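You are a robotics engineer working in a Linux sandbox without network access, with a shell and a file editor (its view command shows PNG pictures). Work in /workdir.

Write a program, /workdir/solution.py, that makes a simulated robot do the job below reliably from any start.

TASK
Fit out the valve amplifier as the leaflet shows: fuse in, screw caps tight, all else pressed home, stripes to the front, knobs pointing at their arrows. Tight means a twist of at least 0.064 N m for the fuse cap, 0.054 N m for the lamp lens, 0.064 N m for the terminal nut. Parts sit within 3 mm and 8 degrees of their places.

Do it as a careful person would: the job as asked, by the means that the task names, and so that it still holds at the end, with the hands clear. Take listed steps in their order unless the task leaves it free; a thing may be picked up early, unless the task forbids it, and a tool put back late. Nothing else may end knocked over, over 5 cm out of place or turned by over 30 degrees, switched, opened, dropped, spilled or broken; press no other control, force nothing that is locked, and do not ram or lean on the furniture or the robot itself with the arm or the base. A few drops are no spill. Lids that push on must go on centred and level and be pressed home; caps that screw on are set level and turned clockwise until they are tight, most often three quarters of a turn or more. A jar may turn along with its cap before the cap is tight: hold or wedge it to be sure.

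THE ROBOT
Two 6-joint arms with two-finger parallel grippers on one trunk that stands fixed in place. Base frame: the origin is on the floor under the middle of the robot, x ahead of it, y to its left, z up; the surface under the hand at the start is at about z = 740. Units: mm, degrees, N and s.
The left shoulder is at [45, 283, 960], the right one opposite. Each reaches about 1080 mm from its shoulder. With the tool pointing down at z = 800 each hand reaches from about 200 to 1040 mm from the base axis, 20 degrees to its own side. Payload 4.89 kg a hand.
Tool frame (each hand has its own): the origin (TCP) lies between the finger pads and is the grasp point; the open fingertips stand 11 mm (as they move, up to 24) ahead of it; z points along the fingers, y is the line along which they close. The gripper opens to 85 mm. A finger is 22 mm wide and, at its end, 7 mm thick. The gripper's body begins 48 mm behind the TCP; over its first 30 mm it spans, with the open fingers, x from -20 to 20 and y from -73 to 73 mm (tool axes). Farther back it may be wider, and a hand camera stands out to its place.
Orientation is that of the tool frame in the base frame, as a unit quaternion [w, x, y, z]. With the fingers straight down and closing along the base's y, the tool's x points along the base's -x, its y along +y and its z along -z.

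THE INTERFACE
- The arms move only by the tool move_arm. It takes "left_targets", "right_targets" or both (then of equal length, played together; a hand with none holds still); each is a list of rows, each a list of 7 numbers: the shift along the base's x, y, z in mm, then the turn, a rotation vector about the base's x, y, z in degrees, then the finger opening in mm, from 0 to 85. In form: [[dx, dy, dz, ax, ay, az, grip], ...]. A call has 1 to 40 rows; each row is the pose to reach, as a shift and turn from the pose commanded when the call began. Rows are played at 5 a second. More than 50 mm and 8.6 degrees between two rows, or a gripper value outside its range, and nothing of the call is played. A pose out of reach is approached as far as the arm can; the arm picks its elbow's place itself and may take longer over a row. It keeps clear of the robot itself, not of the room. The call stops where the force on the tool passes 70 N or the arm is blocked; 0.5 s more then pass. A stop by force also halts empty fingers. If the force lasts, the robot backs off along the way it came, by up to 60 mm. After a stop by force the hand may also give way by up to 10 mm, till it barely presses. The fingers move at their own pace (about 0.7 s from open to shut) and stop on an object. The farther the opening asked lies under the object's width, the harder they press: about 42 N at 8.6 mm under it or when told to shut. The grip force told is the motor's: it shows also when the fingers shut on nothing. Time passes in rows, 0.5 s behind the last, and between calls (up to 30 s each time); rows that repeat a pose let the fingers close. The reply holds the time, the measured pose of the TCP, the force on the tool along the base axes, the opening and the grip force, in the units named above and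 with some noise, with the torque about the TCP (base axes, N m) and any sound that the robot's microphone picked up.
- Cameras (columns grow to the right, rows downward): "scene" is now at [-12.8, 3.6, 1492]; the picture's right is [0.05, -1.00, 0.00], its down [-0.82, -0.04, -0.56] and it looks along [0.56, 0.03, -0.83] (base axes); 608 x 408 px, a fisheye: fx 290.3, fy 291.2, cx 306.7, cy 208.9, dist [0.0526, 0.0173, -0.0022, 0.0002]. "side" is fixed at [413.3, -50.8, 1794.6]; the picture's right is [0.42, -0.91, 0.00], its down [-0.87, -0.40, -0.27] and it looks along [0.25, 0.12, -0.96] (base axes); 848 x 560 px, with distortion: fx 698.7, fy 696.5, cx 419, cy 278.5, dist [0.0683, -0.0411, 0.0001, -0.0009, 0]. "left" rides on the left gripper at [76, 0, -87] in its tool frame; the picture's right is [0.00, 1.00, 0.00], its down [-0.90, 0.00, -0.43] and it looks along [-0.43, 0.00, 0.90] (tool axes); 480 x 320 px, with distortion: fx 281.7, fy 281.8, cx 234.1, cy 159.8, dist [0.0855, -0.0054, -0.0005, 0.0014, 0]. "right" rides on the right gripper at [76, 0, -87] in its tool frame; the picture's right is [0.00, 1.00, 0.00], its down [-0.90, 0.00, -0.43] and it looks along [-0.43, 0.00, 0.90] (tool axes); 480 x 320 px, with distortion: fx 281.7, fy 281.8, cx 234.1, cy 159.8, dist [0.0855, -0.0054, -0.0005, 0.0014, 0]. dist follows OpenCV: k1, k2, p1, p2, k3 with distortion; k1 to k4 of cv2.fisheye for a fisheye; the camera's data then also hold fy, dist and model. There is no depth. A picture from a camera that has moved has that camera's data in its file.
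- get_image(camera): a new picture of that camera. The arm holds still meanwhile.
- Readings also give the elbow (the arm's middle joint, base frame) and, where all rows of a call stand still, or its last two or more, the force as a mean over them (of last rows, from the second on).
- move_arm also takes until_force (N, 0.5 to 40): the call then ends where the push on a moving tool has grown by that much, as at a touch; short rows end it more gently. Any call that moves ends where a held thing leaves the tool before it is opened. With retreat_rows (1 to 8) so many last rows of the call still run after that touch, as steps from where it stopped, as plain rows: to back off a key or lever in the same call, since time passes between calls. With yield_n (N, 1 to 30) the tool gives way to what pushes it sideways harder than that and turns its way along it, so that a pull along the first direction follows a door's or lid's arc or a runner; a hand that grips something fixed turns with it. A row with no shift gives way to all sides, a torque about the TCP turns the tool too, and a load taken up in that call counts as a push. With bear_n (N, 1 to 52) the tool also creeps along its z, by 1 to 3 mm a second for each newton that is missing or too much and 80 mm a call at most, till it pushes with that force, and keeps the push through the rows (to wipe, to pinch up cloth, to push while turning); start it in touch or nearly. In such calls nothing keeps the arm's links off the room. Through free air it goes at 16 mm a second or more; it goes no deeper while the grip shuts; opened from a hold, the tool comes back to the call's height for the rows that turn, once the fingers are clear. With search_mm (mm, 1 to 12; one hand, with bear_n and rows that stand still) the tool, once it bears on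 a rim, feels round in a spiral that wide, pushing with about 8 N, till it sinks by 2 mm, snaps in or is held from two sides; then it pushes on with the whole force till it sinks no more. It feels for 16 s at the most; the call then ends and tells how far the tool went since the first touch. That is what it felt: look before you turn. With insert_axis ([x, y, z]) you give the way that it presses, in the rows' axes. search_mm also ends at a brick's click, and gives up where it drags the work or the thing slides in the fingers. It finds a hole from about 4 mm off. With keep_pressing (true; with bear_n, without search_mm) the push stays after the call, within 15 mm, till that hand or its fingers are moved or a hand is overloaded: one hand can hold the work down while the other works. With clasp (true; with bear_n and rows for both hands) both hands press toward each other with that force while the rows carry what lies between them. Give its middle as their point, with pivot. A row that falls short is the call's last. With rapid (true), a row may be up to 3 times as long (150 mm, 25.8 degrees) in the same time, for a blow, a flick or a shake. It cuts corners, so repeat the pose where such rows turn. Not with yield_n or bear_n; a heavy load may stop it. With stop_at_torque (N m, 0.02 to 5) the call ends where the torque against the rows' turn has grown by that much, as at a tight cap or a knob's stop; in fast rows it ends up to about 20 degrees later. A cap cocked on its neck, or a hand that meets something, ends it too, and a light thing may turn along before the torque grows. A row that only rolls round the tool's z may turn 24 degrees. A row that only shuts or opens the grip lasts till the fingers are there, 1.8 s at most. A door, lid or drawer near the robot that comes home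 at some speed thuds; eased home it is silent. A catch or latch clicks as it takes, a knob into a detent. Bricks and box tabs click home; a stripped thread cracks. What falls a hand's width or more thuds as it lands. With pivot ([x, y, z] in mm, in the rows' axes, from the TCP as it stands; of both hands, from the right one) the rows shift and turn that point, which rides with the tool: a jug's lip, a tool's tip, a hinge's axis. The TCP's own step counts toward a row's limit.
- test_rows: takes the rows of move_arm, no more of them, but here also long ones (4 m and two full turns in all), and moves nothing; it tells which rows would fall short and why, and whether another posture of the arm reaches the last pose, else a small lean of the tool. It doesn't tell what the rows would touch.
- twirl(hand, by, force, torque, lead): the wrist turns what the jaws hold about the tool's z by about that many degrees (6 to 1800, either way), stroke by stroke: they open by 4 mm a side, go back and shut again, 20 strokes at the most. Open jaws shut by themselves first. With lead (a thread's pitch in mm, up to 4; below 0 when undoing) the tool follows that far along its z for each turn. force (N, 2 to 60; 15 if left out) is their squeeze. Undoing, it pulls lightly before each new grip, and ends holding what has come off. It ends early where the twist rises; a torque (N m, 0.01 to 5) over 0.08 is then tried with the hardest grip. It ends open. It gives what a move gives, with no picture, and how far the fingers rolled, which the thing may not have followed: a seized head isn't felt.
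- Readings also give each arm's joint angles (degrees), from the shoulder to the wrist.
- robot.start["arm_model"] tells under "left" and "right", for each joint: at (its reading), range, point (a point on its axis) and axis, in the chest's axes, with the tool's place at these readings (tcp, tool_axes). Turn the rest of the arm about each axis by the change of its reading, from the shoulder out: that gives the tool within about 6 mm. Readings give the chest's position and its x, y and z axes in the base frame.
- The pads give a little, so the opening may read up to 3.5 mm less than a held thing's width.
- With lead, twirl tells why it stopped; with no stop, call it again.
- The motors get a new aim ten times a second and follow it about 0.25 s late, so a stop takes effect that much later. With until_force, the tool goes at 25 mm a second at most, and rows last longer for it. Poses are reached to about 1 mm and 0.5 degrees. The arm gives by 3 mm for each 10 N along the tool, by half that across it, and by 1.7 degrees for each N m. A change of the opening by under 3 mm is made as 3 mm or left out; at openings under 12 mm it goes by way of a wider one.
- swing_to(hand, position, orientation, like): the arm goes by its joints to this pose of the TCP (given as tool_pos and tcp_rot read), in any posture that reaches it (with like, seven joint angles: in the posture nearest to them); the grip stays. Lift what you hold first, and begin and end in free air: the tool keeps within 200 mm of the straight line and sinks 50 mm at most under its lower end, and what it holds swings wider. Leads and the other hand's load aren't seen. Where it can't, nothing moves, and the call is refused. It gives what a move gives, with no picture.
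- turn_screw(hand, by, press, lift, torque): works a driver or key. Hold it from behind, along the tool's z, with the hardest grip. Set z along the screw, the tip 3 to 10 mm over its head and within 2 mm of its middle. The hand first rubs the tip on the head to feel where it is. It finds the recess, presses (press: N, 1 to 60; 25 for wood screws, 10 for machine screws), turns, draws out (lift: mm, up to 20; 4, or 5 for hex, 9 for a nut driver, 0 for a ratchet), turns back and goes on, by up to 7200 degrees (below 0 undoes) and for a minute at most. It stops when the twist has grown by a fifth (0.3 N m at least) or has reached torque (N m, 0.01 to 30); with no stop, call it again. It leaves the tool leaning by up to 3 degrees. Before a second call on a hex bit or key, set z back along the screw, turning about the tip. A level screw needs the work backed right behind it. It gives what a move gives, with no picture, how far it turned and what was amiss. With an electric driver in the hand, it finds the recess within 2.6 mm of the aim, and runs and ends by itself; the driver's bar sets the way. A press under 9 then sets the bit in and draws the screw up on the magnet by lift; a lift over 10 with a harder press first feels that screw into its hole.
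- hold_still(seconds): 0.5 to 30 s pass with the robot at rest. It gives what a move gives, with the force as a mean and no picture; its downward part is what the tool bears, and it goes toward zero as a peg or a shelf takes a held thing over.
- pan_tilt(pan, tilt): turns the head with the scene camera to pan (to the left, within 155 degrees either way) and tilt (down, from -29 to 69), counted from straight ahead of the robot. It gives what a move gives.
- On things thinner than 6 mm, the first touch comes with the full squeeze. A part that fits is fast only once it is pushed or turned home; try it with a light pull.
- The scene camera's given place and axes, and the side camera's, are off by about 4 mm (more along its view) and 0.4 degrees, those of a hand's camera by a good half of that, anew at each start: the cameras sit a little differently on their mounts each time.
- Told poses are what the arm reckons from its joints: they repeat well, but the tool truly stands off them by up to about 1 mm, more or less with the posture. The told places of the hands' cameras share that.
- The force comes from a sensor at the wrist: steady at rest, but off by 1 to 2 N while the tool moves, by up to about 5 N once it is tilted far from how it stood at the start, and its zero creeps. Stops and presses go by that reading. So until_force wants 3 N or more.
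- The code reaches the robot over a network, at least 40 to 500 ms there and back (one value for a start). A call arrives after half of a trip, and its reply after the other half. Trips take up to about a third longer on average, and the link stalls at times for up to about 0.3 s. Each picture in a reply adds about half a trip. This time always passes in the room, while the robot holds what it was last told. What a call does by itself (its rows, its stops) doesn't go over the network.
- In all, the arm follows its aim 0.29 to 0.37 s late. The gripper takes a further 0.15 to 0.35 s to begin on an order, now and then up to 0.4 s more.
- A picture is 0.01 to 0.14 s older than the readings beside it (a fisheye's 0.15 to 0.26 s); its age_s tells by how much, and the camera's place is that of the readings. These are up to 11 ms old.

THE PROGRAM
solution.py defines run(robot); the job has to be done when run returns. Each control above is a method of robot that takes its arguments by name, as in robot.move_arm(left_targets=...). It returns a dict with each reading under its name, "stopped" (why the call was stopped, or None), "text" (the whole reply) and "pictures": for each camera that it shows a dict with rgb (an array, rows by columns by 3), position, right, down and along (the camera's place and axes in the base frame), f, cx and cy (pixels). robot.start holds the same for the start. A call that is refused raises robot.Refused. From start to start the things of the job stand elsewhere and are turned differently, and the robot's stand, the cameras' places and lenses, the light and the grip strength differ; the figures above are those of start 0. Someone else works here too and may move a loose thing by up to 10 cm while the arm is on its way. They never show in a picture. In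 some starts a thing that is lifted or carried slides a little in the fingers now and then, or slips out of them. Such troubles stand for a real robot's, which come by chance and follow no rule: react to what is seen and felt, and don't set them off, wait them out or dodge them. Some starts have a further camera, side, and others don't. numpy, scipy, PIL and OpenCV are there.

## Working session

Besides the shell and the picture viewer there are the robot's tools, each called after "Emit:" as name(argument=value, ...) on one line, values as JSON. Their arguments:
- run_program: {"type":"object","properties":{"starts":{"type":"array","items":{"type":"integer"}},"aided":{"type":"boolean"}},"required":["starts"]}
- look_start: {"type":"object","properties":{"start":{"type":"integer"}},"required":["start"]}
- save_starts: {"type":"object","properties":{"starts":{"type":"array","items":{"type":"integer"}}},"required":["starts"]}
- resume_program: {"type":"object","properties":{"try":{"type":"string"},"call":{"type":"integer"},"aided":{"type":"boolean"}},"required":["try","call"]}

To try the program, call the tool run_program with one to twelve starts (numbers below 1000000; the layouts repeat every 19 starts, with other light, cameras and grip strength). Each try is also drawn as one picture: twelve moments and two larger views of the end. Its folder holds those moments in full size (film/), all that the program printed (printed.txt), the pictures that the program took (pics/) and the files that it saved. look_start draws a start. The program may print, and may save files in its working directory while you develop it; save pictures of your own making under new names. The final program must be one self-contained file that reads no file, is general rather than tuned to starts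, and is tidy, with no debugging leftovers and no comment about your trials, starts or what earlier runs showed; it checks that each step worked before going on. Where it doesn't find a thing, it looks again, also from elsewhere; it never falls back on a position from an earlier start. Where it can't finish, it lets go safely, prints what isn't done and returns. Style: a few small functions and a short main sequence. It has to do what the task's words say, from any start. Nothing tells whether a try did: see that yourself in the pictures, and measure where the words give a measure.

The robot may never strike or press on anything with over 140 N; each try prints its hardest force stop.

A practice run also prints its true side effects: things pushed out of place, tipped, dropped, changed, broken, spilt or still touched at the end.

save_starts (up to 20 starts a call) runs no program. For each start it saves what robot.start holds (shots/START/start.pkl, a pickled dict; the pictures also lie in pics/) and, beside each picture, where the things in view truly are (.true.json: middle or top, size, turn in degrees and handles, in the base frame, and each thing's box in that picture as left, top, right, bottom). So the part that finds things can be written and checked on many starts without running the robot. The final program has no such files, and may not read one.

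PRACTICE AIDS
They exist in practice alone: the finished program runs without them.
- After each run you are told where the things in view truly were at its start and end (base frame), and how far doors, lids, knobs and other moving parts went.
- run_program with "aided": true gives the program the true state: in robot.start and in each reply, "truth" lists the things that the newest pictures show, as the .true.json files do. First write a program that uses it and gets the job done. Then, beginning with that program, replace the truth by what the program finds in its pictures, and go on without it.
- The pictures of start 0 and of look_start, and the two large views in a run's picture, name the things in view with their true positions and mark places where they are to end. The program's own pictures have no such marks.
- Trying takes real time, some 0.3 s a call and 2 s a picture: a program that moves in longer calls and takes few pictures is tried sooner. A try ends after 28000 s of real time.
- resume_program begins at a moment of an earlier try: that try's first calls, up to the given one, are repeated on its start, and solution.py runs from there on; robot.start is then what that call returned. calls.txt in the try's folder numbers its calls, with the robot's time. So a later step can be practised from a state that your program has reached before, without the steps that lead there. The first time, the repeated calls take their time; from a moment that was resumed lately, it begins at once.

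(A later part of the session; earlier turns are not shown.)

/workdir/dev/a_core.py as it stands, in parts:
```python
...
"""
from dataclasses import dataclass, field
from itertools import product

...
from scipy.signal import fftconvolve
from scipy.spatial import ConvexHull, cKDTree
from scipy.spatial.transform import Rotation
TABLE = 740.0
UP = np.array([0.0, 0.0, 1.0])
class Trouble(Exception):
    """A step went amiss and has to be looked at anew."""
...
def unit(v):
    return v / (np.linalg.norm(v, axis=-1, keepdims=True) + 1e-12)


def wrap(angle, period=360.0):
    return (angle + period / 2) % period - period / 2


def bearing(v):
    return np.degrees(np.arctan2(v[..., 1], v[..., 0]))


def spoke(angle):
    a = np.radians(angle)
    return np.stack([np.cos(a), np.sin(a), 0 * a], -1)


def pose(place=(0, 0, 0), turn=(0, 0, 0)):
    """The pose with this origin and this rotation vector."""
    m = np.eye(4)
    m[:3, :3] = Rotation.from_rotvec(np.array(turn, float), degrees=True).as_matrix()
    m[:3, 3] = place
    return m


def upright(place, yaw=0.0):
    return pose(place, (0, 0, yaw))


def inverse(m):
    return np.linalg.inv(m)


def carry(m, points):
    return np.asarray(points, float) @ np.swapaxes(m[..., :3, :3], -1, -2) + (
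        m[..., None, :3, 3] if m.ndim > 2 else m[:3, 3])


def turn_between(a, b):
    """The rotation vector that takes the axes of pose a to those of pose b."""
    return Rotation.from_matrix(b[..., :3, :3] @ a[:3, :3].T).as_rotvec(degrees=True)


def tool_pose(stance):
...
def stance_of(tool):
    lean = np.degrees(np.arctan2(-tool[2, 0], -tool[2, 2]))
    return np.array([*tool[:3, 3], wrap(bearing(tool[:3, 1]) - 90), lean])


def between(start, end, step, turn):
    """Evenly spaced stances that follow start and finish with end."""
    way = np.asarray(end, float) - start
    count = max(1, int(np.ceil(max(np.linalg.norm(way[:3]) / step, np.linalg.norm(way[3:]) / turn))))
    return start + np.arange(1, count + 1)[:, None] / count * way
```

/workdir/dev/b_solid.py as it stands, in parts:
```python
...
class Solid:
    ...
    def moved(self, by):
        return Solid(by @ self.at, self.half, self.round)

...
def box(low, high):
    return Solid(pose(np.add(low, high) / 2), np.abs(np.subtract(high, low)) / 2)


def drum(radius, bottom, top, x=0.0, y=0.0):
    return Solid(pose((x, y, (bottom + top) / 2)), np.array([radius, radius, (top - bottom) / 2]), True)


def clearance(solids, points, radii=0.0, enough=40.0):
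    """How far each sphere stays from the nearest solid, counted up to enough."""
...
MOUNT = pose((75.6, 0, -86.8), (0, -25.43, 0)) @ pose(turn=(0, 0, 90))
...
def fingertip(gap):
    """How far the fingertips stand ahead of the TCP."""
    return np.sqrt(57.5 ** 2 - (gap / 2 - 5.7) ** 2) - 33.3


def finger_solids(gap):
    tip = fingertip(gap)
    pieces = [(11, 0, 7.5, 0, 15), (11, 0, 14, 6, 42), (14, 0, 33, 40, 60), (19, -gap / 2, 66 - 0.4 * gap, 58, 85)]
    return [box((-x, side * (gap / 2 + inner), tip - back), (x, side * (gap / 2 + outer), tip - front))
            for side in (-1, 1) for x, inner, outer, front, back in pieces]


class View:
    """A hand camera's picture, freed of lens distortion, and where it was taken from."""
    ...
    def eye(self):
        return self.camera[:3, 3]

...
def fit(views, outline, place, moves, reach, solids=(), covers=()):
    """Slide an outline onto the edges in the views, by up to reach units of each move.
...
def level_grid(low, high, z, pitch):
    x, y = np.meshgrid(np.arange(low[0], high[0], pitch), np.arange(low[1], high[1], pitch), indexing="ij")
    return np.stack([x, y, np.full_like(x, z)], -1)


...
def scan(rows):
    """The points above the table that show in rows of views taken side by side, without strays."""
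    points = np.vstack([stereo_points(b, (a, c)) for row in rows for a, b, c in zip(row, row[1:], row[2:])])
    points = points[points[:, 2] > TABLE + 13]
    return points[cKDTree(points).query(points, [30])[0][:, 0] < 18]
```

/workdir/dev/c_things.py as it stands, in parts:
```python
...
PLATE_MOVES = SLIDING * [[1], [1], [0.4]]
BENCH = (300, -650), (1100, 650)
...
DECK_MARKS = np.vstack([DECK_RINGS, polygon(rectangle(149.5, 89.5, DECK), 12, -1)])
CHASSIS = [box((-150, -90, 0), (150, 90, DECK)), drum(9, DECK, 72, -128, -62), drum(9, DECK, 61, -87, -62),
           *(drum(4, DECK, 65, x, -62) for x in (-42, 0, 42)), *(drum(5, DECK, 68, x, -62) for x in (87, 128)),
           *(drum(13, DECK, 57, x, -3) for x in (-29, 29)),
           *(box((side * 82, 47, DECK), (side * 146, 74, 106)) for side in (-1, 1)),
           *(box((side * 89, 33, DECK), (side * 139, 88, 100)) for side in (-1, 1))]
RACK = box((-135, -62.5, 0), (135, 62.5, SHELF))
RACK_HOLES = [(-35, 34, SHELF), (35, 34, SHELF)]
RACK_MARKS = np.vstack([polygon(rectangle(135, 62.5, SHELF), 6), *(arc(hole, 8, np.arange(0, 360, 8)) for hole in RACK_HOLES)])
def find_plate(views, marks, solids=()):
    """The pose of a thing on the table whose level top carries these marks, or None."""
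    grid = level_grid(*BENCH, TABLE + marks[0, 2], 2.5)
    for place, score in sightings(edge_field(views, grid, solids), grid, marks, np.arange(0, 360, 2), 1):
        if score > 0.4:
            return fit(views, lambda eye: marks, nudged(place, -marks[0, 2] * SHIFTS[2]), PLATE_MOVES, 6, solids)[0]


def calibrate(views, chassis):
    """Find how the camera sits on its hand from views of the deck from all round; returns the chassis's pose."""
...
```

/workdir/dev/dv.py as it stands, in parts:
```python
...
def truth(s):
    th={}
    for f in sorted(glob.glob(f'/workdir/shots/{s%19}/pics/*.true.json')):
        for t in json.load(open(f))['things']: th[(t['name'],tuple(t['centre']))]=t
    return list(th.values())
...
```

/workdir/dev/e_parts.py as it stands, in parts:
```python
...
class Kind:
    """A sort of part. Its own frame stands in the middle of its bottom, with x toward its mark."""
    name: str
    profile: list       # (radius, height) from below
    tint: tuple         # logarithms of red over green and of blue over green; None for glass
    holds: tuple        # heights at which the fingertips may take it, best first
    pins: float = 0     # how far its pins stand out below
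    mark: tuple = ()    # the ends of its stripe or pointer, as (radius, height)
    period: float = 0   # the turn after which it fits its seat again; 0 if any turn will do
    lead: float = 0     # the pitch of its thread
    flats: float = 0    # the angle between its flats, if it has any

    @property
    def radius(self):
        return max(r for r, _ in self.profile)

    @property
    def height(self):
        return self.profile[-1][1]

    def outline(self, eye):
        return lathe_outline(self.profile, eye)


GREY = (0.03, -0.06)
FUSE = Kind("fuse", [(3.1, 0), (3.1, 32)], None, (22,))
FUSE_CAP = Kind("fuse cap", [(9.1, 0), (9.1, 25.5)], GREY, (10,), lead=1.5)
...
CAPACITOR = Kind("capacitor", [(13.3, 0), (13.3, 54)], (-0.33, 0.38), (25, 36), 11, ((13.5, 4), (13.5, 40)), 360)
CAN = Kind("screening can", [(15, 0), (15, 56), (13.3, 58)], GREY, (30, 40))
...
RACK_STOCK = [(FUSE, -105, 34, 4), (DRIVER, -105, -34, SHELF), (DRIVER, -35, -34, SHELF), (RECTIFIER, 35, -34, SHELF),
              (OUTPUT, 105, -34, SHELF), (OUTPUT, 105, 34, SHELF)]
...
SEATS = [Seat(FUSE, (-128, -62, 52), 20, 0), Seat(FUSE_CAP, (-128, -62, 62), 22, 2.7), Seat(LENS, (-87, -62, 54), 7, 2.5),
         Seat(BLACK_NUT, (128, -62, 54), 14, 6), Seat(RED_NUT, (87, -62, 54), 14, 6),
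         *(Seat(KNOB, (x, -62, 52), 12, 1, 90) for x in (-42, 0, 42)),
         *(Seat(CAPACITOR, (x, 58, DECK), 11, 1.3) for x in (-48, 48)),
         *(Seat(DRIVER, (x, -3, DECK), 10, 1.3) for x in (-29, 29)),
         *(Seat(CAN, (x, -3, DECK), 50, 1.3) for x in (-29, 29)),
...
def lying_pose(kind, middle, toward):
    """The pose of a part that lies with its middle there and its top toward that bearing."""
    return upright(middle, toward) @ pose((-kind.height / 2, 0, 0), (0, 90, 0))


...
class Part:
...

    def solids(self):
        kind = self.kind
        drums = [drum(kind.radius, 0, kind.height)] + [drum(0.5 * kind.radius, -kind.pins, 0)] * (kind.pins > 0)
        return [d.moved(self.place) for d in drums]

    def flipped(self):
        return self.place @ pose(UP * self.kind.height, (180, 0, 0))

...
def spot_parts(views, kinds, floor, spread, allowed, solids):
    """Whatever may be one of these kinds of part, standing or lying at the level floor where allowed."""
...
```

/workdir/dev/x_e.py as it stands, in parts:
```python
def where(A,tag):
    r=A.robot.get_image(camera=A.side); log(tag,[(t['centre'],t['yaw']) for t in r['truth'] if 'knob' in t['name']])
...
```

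```bash
cd /workdir/dev && cat > d_arm.py <<'E'


# ---------------------------------------------------------------- the arms

SPAN, ROLL = 812.0, 165.0
PARKED = (280, 640, 1080, 20, 0)
PALM = [box((-20, -40, -85), (20, 40, -48)), drum(38, -113, -85), box((62, -22, -118), (97, 22, -81)),
        box((-55, -17, -129), (-30, 17, -78))]
WRIST_BALLS = [(50, 0, -120, 22), (0, 0, -145, 42), (0, 0, -195, 45), (0, 0, -242, 60)]
TRUNK = [box((-200, -480, 0), (130, 480, 1050)), box((-200, -130, 0), (130, 130, 1600))]


@cache
def hand_balls(gap):
    return np.vstack([solid.balls() for solid in PALM + finger_solids(gap)] + [WRIST_BALLS])


def raised(stance, by):
    return stance + np.multiply.outer(by, [0, 0, 1, 0, 0])


def backed(stance, by):
    """The stance drawn back along its own fingers."""
    way = tool_pose(stance)[..., :3, 2] * np.asarray(by)[..., None]
    return stance - np.concatenate([way, 0 * way[..., :2]], -1)


class Arm:
    """One arm: its readings, its reach and its plain moves."""

    def __init__(self, robot, side):
        self.robot, self.side = robot, side
        self.sign = 1 if side == "left" else -1
        self.shoulder = np.array(robot.start["chest position"]) + (60, 420 * self.sign, 0)
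        self.mount, self.grip, self.snapped = MOUNT, 85.0, False
        self.load = self.hold = None
        self.read(robot.start)

    def read(self, reply):
        w, x, y, z = reply[self.side + "_tcp_rot"]
        self.tool = pose(reply[self.side + "_tool_pos"], Rotation.from_quat([x, y, z, w]).as_rotvec(degrees=True))
        self.gap = reply[self.side + "_finger_gap"]
        self.snapped |= "snap" in str(reply.get("heard"))
        return reply

    def mirrored(self, stance):
        """This arm's match of a stance of the left arm."""
        return np.array(stance, float) * [1, self.sign, 1, self.sign, 1]

    def links(self, tool):
        """Where the wrist's joints lie for tool poses, how far the arm spans and how far the hand rolls."""
        z = tool[..., :3, 2]
        wrist = tool[..., :3, 3] - 242 * z
        out = wrist - self.shoulder
        aside = np.degrees(np.arcsin(np.minimum(134 / np.hypot(out[..., 0], out[..., 1]), 1)))
        plane = bearing(out) + self.sign * aside
        across = spoke(plane + 90)
        stem = unit(np.cross(z, across))
        joints = np.stack([wrist - 100 * stem + self.sign * share * across for share in (0, 67, 134)], -2)
        roll = np.degrees(np.arctan2((tool[..., :3, 1] * stem).sum(-1), -(tool[..., :3, 0] * stem).sum(-1)))
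        return joints, np.linalg.norm(joints[..., -1, :] - self.shoulder, axis=-1), roll, plane

    def reaches(self, stance):
        _, span, roll, _ = self.links(tool_pose(stance))
        return (span < SPAN) & (span > 250) & (np.abs(roll) < ROLL)

    def strain(self, stance):
        """A cost that grows as the arm nears its limits."""
        _, span, roll, _ = self.links(tool_pose(stance))
        return (span - 770).clip(0) / 10 + (np.abs(roll) - 110).clip(0) / 15

    def within_reach(self, stance):
        """The stance, drawn toward the shoulder as far as needed."""
        nearer = stance + np.outer(np.arange(0, 300, 5), [*unit(self.shoulder[:2] - stance[:2]), 0, 0, 0])
        return nearer[self.reaches(nearer).argmax()]

    def unwound(self, stance):
        """The same stance, with its heading counted the way that the wrist really turns."""
        *_, roll, plane = self.links(tool_pose(stance))
        return np.r_[stance[:3], plane - roll + wrap(stance[3] - plane + roll), stance[4]]

    @property
    def stance(self):
        return self.unwound(stance_of(self.tool))

    def stance_for(self, place):
        """The stance that puts the held part at this pose."""
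        return stance_of(place @ inverse(self.hold))

    def play(self, stances, **options):
        """Play stances as the rows of one call; returns why it was stopped, if it was."""
        tools = tool_pose(stances)
        shifts = np.round(tools[:, :3, 3] - self.tool[:3, 3])
        rows = np.c_[shifts, turn_between(self.tool, tools), np.full(len(tools), self.grip)]
        stopped = self.read(self.robot.move_arm(**{self.side + "_targets": rows.tolist()}, **options))["stopped"]
        if self.load:
            self.load.place = self.tool @ self.hold
            if self.gap < self.load.kind.radius:
                name, self.load = self.load.kind.name, None
                raise Trouble(f"the {name} left the fingers")
        return stopped

    def glide(self, goal, step=35.0):
        """Go straight through free air."""
        path = between(self.stance, self.unwound(goal), step, 8)
        for first in range(0, len(path), 20):
            stopped = self.play(path[first:first + 20])
            if stopped:
                raise Trouble(f"the {self.side} arm was {stopped}")
        if np.linalg.norm(self.tool[:3, 3] - goal[:3]) > 5:
            raise Trouble(f"the {self.side} arm fell short")

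    def feel(self, goal, force, step=2.0):
        """Creep straight to the goal; tells whether a touch ended the move before."""
        path = between(self.stance, self.unwound(goal), step, 3)
        return any(self.play(path[first:first + 40], until_force=force) for first in range(0, len(path), 40))

    def set_grip(self, grip):
        self.grip = float(np.clip(grip, 0, 85))
        self.play([self.stance] * 2)

    def look(self):
        return View(self.robot.get_image(camera=self.side)["pictures"][self.side], self)
E
cat > f_bench.py <<'E'


# ---------------------------------------------------------------- the bench

SURVEY_ROWS = [[(440, y, 1010, 0, 0) for y in (437, 312, 187, 62)],
               [(630, y, 1010, 0, 0) for y in (62, 187, 312, 437)],
               [(850, 350, 1010, -90, 0), (830, 110, 1010, -100, 0), (850, 150, 1010, 80, 0)]]
SCAN_ROW = [(610, y, 1110, 0, 25) for y in range(50, 800, 100)]
DECK_LOOKS = [(130, -25, 0), (90, 0, 0), (0, 0, 50), (0, 20, -50), (-90, 0, 0), (-130, -25, 0)]


class Clutter:
    """Whatever else stands on the bench, as columns under the points that a scan found."""
    PITCH, LOW, SHAPE = 7.0, np.array([200, -950, TABLE]), np.array([150, 272, 60])

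    def __init__(self, points):
        cells = self.cells(points)
        self.tops = np.full(self.SHAPE[:2], -1)
        np.maximum.at(self.tops, tuple(cells[:2]), cells[2])
        self.tops[[0, -1]] = self.tops[:, [0, -1]] = -1
        self.tops[0, 0] = 0
        self.room = distance_transform_edt(np.arange(self.SHAPE[2]) > self.tops[..., None], self.PITCH).astype(np.float32)

    def cells(self, points):
        return tuple(np.moveaxis(((points - self.LOW) / self.PITCH).round().astype(int).clip(0, self.SHAPE - 1), -1, 0))

    def distance(self, points):
        return self.room[self.cells(points)]


class Bench:
    """What is known of the things on the bench, and how the hands get about among them."""

    def __init__(self, robot):
        self.arms = [Arm(robot, "left"), Arm(robot, "right")]
        self.active = None
        self.chassis = self.rack = self.area = None
        self.cloud = np.zeros((0, 3))
        self.clutter = Clutter(self.cloud)
        self.loose = []         # the parts that wait
        self.fitted = {}        # the part in each seat that is done
        self.doubts = []        # sightings that did not bear a closer look

    def fixtures(self):
        known = [(self.chassis, CHASSIS), (self.rack, [RACK])]
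        return [solid.moved(place) for place, solids in known if place is not None for solid in solids]

    def solids(self, without=None):
        parts = self.loose + [Part(seat.kind, seat.place(self.chassis)) for seat in self.fitted]
        return self.fixtures() + [solid for part in parts if part is not without for solid in part.solids()]

    def room(self, arm, stances, gap, solids, load=(), enough=12.0):
        """How far the hand, its wrist and its load stay from everything, for each stance; below 0 if out of reach."""
        room = np.where(arm.reaches(stances), enough, -99.0)
        if room.max(initial=0) > 0:
            tools, balls = tool_pose(stances[room > 0]), np.vstack([hand_balls(round(gap)), *load])
            points = np.concatenate([carry(tools, balls[:, :3]), arm.links(tools)[0]], 1)
            radii = np.r_[balls[:, 3], 60, 60, 65]
            free = np.minimum(points[..., 2] - TABLE, self.clutter.distance(points)) - radii
            room[room > 0] = np.minimum(free, clearance(solids + TRUNK, points, radii, enough)).min(1)
        return room

    def route(self, arm, goal):
        """The corners of the lowest free way to the goal."""
        start, goal, solids = arm.stance, arm.unwound(goal), self.solids(arm.load)
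        load = [solid.moved(inverse(arm.tool)).balls() for solid in arm.load.solids()] if arm.load else []

        def room(a, b):
            return self.room(arm, between(a, b, 10, 5), arm.gap, solids, load).min()

        need = [min(1.0, room(end, end) - 0.5) for end in (start, goal)]
        if room(start, goal) > 9:
            return [goal]
        for by_hub, height in product((False, True), np.arange(min(start[2], goal[2]), 1130, 15)):
            up, over = (arm.within_reach(raised(end, max(height - end[2], 0))) for end in (start, goal))
            hub = np.r_[520, 150 * arm.sign, 1050, (up[3] + over[3]) / 2, 0]
            cruise = [up, hub, over] if by_hub else [up, over]
            if (all(room(a, b) > 9 for a, b in zip(cruise, cruise[1:]))
                    and room(start, up) > max(need[0], -50) and room(over, goal) > max(need[1], -50)):
                return cruise + [goal]
        raise Trouble(f"no free way for the {arm.side} arm")

    def travel(self, arm, goal, grip=None):
        """Take the arm to the goal, with the other one out of its way."""
        if self.active not in (None, arm):
            self.park(self.active)
        self.active = arm
        if grip is not None and grip < arm.grip:
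            arm.set_grip(grip)
        for corner in self.route(arm, goal):
            if np.abs(corner - arm.stance).max() > 1.5:
                arm.glide(corner)
        if grip is not None and grip > arm.grip:
            arm.set_grip(grip)

    def park(self, arm):
        self.active = arm
        self.travel(arm, arm.mirrored(PARKED))
        self.active = None

    def look_from(self, arm, stance):
        self.travel(arm, arm.within_reach(stance), 85)
        return arm.look()

    def look_at(self, point, toward, distance, without=None):
        """A picture of the point, from as near to that direction and distance as a hand can get."""
        solids, options = self.solids(without), []
        heading, lean, away = np.array(list(product(range(-180, 180, 15), range(-30, 31, 15), distance + np.arange(0, 160, 50)))).T
        stances = np.c_[np.zeros((len(away), 3)), heading, lean]
        cameras = tool_pose(stances) @ MOUNT
        back = -cameras[:, :3, :3] @ unit(np.array([0, -0.08, 1]))
        stances[:, :3] = point + back * away[:, None] - cameras[:, :3, 3]
        sight = point + back[:, None] * np.arange(15, distance, 6)[:, None]
        hidden = (np.minimum(clearance(solids, sight), self.clutter.distance(sight)).min(1) / -8 + 1).clip(0, 2)
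        cost = np.degrees(np.arccos((back @ unit(toward)).clip(-1, 1))) + 0.15 * away + 0.1 * np.abs(lean) + 30 * hidden
        for arm in self.arms:
            room = self.room(arm, stances, 85, self.solids(), enough=15)
            total = cost + arm.strain(stances) + 12 * (arm is not self.active) + 1000 * (room < 14)
            options.append((total.min(), arm, stances[total.argmin()]))
        total, arm, stance = min(options, key=lambda option: option[0])
        if total > 1000:
            raise Trouble("no hand gets a look there")
        return self.look_from(arm, stance)

    def survey(self):
        """Look over the whole bench, and find the chassis, the rack and the parts that are still to go in."""
        first = self.area is None
        rows = SURVEY_ROWS + [SCAN_ROW] * first
        for arm in self.arms:
            self.park(arm)
        halves = [[[self.look_from(arm, arm.mirrored(s)) for s in row] for row in rows] for arm in self.arms]
        rows = [sorted(left + right, key=lambda view: view.eye[1]) for left, right in zip(*halves)]
        views = rows[0] + rows[1] + rows[2]
        chassis = find_plate(views, DECK_MARKS)
        rack = None if chassis is None else find_plate(views, RACK_MARKS, [s.moved(chassis) for s in CHASSIS])
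        if rack is None:
            raise Trouble("the chassis or the rack is not to be seen")
        self.chassis, self.rack = chassis, rack
        if first:
            self.cloud = scan([rows[0], rows[1], rows[3]])
            self.stock = [Part(kind, upright((x, y, z), 180), keyed=True) for kind, x, y, z in RACK_STOCK]
            self.loose = [Part(p.kind, rack @ p.place) for p in self.stock]
            self.sift()
            for arm in reversed(self.arms):
                self.set_up_camera(arm)
            self.rack = fit(views, lambda eye: RACK_MARKS, rack, PLATE_MOVES, 4, self.fixtures()[:-1])[0]
        self.take_stock(views)
        self.sift()
        if first:
            corners = [solid.corners() for solid in self.solids()]
            self.area = Delaunay(np.vstack(corners)[:, :2])

    def sift(self):
        """Strike the points of known things from the scan, which leaves the clutter."""
        if len(self.cloud):
            footing = self.cloud * [1, 1, 0] + UP * (TABLE + 10)
            self.cloud = self.cloud[clearance(self.solids(), footing) > 14]
        self.clutter = Clutter(self.cloud)

    def set_up_camera(self, arm):
        middle, views = self.chassis[:3, 3], []
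        for turn, lean, aside in DECK_LOOKS:
            heading = bearing(middle - arm.shoulder) + turn * arm.sign
            place = middle + aside * self.chassis[:3, 0] - (3 * lean + 20) * spoke(heading)
            stances = np.array([arm.within_reach(np.r_[place[:2], z, heading, lean]) for z in range(930, 1050, 20)])
            views.append(self.look_from(arm, stances[(self.room(arm, stances, 85, self.solids()) > 11).argmax()]))
        self.chassis = calibrate(views, self.chassis)

    def take_stock(self, views):
        """Find the parts that are still to go in: in the rack, on the table, or else fallen onto something."""
        wanted = Counter(seat.kind for seat in SEATS if seat not in self.fitted)
        self.loose = []
        for kept in self.stock:
            self.admit(Part(kept.kind, self.rack @ kept.place, keyed=kept.keyed), wanted)
        slabs = self.fixtures()[0], self.fixtures()[-1]
        floors = [(TABLE, BENCH, lambda grid: clearance(slabs, grid + UP) > 5)]
        for slab in reversed(slabs):
            corners = slab.corners()
            floors.append((corners[:, 2].max(), (corners.min(0), corners.max(0)), lambda grid, s=slab: s.distance(grid) < 1))
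        for floor, spread, allowed in floors:
            solids = self.solids()
            found = spot_parts(views, list(+wanted), floor, spread, allowed, [s for s in solids if s.corners()[:, 2].max() > floor + 3])
            for part in sorted(found, key=self.merit, reverse=True):
                if self.merit(part) > 0.06:
                    self.admit(part, wanted)

    def admit(self, part, wanted):
        if wanted[part.kind] > 0 and clearance(self.solids(), part.middle[None])[0] > 0.6 * part.kind.radius:
            wanted[part.kind] -= 1
            self.loose.append(part)

    def merit(self, part):
        """How far a sighting is to be trusted."""
        top = part.solids()[0].corners()[:, 2].max()
        overhung = self.clutter.distance(np.r_[part.middle[:2], top + 22]) < 12
        side, chassis_side = carry(inverse(self.rack), [part.middle, self.chassis[:3, 3]])[:, 1]
        beyond_rack = side * np.sign(chassis_side) < -100
        unusual = part.lies != (part.kind in (CAN, CAPACITOR)) and part.kind is not FUSE_CAP
        doubts = sum(d.kind is part.kind and np.linalg.norm(d.middle - part.middle) < 15 for d in self.doubts)
        return part.quality * part.score * 0.5 ** (beyond_rack + unusual + 1.5 * doubts) * (not overhung)
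E
cat > g_plan.py <<'E'


# ---------------------------------------------------------------- planning

@dataclass
class Move:
    """Take the part with this stance, and bring it to the target pose."""
    arm: Arm
    pick: np.ndarray
    width: float
    opening: float
    target: np.ndarray
    cost: float


def grasps(part):
    """Rows of stance, width and cost for all the ways in which the fingers may hold the part where it is."""
    kind, ways = part.kind, []
    if part.lies:
        top, length = bearing(part.place[:3, 2]), kind.height + kind.pins
        for share, turn, lean in product((0.5, 0.62, 0.38, 0.75), (0, 180), (0, 15, 25, 35, 45, 55, -15, -25, -35, -45, -55)):
            ways.append((share * kind.height, top + turn, lean, 2 * kind.radius, 8 * abs(share - 0.55)))
        for turn, lean in product((90, -90), (0, 15, -15, 30, -30)) if length < 72 else ():
            ways.append((length / 2 - kind.pins, top + turn, lean, length, 4))
    else:
        leans = (0, 2, -2, 4, -4) if kind.lead else (0, 8, -8, 20, -20)
        for hold, turn, lean in product(kind.holds, np.arange(kind.flats / 2, 360, kind.flats or 15), leans):
            cost = 3 * kind.holds.index(hold) + 3 * (lean != 0) + abs(lean) / (2 if kind.lead else 8)
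            ways.append((hold, bearing(part.place[:3, 0]) + turn, lean, 2 * kind.radius, cost))
    along, heading, lean, width, cost = np.array(ways, float).T
    corner, cosine = 11 * np.abs(np.sin(np.radians(lean))), np.cos(np.radians(lean))
    depth = np.minimum(7, (kind.radius - min(2.5, kind.radius / 2) - corner) / cosine) if part.lies else 0
    stances = np.c_[carry(part.place, np.outer(along if part.lies else along + corner, UP)), heading, lean]
    return np.c_[backed(stances, fingertip(width) - depth), width, cost]


def standoff(stance, gap, top):
    """How far the hand has to draw back for its fingertips to be well over the level top."""
    lean = np.radians(stance[..., 4])
    return (top + 12 + 11 * np.abs(np.sin(lean)) - stance[..., 2]) / np.cos(lean) + fingertip(gap)


def access(bench, arm, stances, gap, top, lift, solids):
    """The room that the hand has at each stance, when it draws back from there, and when it lifts."""
    room = bench.room(arm, stances, gap, solids)
    for way in [backed(stances, share * standoff(stances, gap, top)) for share in (1, 0.6, 0.3)] + [raised(stances, lift)]:
        room[room > 0] = np.minimum(room[room > 0], bench.room(arm, way[room > 0], gap, solids))
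    return room


def crowding(room):
    return np.where(room > 1.2, 30 / room.clip(1.2, 10), np.inf)


def possible_picks(bench, arm, part, solids):
    """Rows of stance, width, cost and opening for the grasps that the arm can get at."""
    rows, picks = grasps(part), []
    for width, spare in product(np.unique(rows[:, 5]), (14, 7)):
        some, opening = rows[rows[:, 5] == width], min(max(width + spare, 15), 85)
        room = access(bench, arm, some[:, :5], opening, part.top, part.lift, solids)
        cost = some[:, 6] + crowding(room) + arm.strain(some[:, :5]) + 4 * (spare < 10) + (arm is not bench.active)
        picks.append(np.c_[some[:, :6], cost, np.full(len(some), opening)])
    picks = np.vstack(picks)
    return picks[np.isfinite(picks[:, 6])]


def moves_to(bench, arm, part, picks, goal, solids, seat=None):
    """The moves that bring the part to where goal is and into its posture, cheapest first."""
    kind = part.kind
    tilts = (0,) if goal.lies == part.lies else (-90, 90)
    index, turn, tilt = np.array(list(product(range(len(picks)), range(0, 360, 15), tilts)), int).reshape(-1, 3).T
    holds = inverse(tool_pose(picks[index, :5])) @ part.place
    headings = picks[index, 3] + turn + (0 if part.lies else bearing(goal.place[:3, 0]) - bearing(part.place[:3, 0]))
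    puts = np.c_[np.zeros((len(index), 3)), wrap(headings), picks[index, 4] + tilt]
    targets = tool_pose(puts) @ holds
    puts[:, :3] = goal.middle - carry(targets, UP[None] * kind.height / 2)[:, 0]
    targets[:, :3, 3] += puts[:, :3]
    cost = picks[index, 6] + np.abs(puts[:, 4]) / 20
    fits = (np.abs(targets[:, 2, 2] - goal.place[2, 2]) < 0.1) & (np.abs(puts[:, 4]) < 66)
    if seat and kind.period and part.keyed:
        fits &= np.abs(wrap(turn, kind.period)) < 1
        cost += 4 * ((holds[:, :3, 0] @ [1, 0, 0] < 0.55) & bool(kind.mark) & (not kind.flats))
    for width in np.unique(picks[:, 5]):
        some = np.flatnonzero(fits & (picks[index, 5] == width))
        _, sample, same = np.unique(puts[some].round(), axis=0, return_index=True, return_inverse=True)
        stances = puts[some[sample]]
        room = access(bench, arm, stances, width + 9, goal.top, seat.entry + 10 if seat else goal.lift, solids)
        cost[some] += (crowding(room) + arm.strain(stances))[same.ravel()]
    order = [i for i in np.argsort(cost) if fits[i] and np.isfinite(cost[i])]
    _, firsts = np.unique(np.round(bearing(targets[order, :3, 2 if goal.lies else 0]) / 45), return_index=True)
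    return [Move(arm, picks[index[i], :5], *picks[index[i], [5, 7]], targets[i], cost[i]) for i in np.take(order, np.sort(firsts))]


def open_spots(bench, near, solids):
    """A few places on the table, among the known things, with much room round them."""
    spots = level_grid(*BENCH, TABLE, 15).reshape(-1, 3)
    spots = spots[bench.area.find_simplex(spots[:, :2]) >= 0]
    room = np.minimum(clearance(solids, spots + 10 * UP, enough=100), bench.clutter.distance(spots + 10 * UP))
    worth, chosen = np.where(room > 40, room - 0.1 * np.linalg.norm(spots - near, axis=1), -np.inf), []
    while len(chosen) < 6 and np.isfinite(worth.max()):
        chosen.append(spots[worth.argmax()])
        worth[np.linalg.norm(spots - chosen[-1], axis=1) < 80] = -np.inf
    return chosen


def resting_places(bench, part, seat, lies, solids):
    """Where the part may wait between two grasps: on the table, or with its pins in a hole of the rack."""
    kind = part.kind
    if kind.pins and not lies:
        holes = RACK_HOLES if kind is CAPACITOR else [(x, y, z) for k, x, y, z in RACK_STOCK if k is kind]
        rests = [Part(kind, bench.rack @ upright(hole)) for hole in holes]
        return [rest for rest in rests if clearance(solids, rest.middle[None])[0] > kind.radius]
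    spots = open_spots(bench, (part.middle + seat.place(bench.chassis)[:3, 3]) / 2, solids)
    return [Part(kind, lying_pose(kind, spot + UP * kind.radius, 0) if lies else upright(spot)) for spot in spots]


def first_move(bench, part, seat, regrasps, solids):
    """The first move of a way into the seat with so many regrasps, or None."""
    if part.lies and not regrasps:
        return None
    picks = [(arm, possible_picks(bench, arm, part, solids)) for arm in bench.arms]

    def moves(goal, seat=None):
        found = [move for arm, rows in picks if len(rows) for move in moves_to(bench, arm, part, rows, goal, solids, seat)]
        return sorted(found, key=lambda move: move.cost)[:4]

    if not regrasps:
        return next(iter(moves(Part(part.kind, seat.place(bench.chassis)), seat)), None)
    rests = resting_places(bench, part, seat, part.lies and regrasps > 1, solids)
    for move in sorted((move for rest in rests for move in moves(rest)), key=lambda move: move.cost)[:12]:
        if first_move(bench, Part(part.kind, move.target, keyed=part.keyed and not part.lies), seat, regrasps - 1, solids):
            return move
E
python - <<'E'
s=open('a_core.py').read()
s=s.replace("from dataclasses import dataclass, field\n","from collections import Counter\nfrom dataclasses import dataclass\nfrom functools import cache\n").replace("ConvexHull, cKDTree","Delaunay, cKDTree")
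open('a_core.py','w').write(s)
s=open('e_parts.py').read()
s=s.replace('''    def solids(self):
        kind = self.kind
''','''    @property
    def top(self):
        return self.middle[2] + (self.kind.radius if self.lies else self.kind.height / 2)

    @property
    def lift(self):
        """How far it has to be lifted to be clear of what it rests on or in."""
        return 14 + (0 if self.lies else 16 if self.kind is FUSE else self.kind.pins)

    def solids(self):
        kind = self.kind
''',1)
open('e_parts.py','w').write(s)
s=open('f_bench.py').read()
s=s.replace('''        top = part.solids()[0].corners()[:, 2].max()
''','').replace("top + 22","part.top + 22")
open('f_bench.py','w').write(s)
E
cat > t22.py <<'E'
from dv import *
import time
S=load('a_core','b_solid','c_things','d_arm','e_parts','f_bench','g_plan')
K={k.name:k for k in vars(S).values() if isinstance(k,S.Kind)}
nm={'pointer knob':'knob','filter capacitor':'capacitor','screening can':'screening can','fuse cap':'fuse cap','lamp lens':'lamp lens'}
SX={19:(750,45),21:(700,-105),25:(790,-105),35:(750,45)}
def bench(s,flip):
    rob=types.SimpleNamespace(start=pickle.load(open(f'/workdir/shots/{s%19}/start.pkl','rb'))); B=S.Bench(rob)
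    B.chassis,B.rack=pickle.load(open(f'/tmp/plates{s}.pkl','rb')); P=pickle.load(open(f'/tmp/spots{s}.pkl','rb')); P.sort(key=lambda p:-p[2]*p[3])
    B.loose=[S.Part(k,B.rack@S.upright((x,y,z),180),keyed=True) for k,x,y,z in S.RACK_STOCK]
    for t in truth(s):
        if t['name'] not in nm: continue
        k=K[nm[t['name']]]; c=np.array(t['centre'])
        if t['tilt']<45: B.loose.append(S.Part(k,S.upright([*c[:2],760 if k.pins else 740],t['yaw']+90),keyed=True)); continue
        p=[p for p in P if p[0]==k.name and p[6] and np.linalg.norm(p[5]-c)<12][0]; q=S.Part(k,p[1])
        back=(c-p[5])@p[1][:3,2]>0 if k.pins else S.spoke(t['yaw'])@p[1][:3,2]>0
        if back^flip: q.place=q.flipped()
        B.loose.append(q)
    for n in ('red nut','black nut'): B.loose.append(S.Part(K[n],[p for p in P if p[0]==n and not p[6]][0][1]))
    if s in SX: B.cloud=np.load(f'cloud{s}.npy')
    else:
        d=B.rack[:3,3]-(700,300,740); d=np.round(d/50)*50; B.cloud=np.load('cloud19.npy'); B.cloud=B.cloud[((B.cloud[:,0]>890)&(abs(B.cloud[:,1]+170)>62))|(B.cloud[:,1]>390)|((B.cloud[:,1]<-255)&(B.cloud[:,0]>725))]+[d[0],d[1],0]
    B.sift(); B.area=S.Delaunay(np.vstack([x.corners() for x in B.solids()])[:,:2]); return B
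if __name__=='__main__':
  for s in map(int,sys.argv[1:]):
    B=bench(s,False); o=[]; T=time.time()
    for seat in S.SEATS:
        tag=seat.kind.name.split()[-1][:3]+':'
        for it in range(4):
            cands=sorted((p for p in B.loose if p.kind is seat.kind),key=lambda p:p.lies); mv=None
            for d in range(3):
                for p in cands:
                    mv=S.first_move(B,p,seat,d,B.solids(p))
                    if mv: break
                if mv: break
            if not mv: tag+='FAIL'; p=cands[0]; break
            if d or mv.cost>14 or abs(mv.pick[4])>0: tag+=f"{mv.arm.side[0]}{d}({mv.pick[4]:.0f},c{mv.cost:.0f}{',ax' if mv.width>45 else ''})"
            B.active=mv.arm
            if d==0: break
            p.keyed=p.keyed and not p.lies; p.place=mv.target
            if not p.lies and p.kind.mark and not p.keyed: p.place=p.place@S.pose(turn=(0,0,np.random.choice([90,-90]))); p.keyed=True
        B.loose.remove(p); B.fitted[seat]=p
        if tag[-1]!=':': o.append(tag)
    print(s,f'{time.time()-T:.0f}s',*o,flush=True)
E
timeout 500 python t22.py 19
```

```text
19 27s fus:l0(0,c18) len:r0(0,c14) cap:l1(45,c13) cap:l2(0,c10)l1(-55,c11) can:l1(25,c11) can:FAIL
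```

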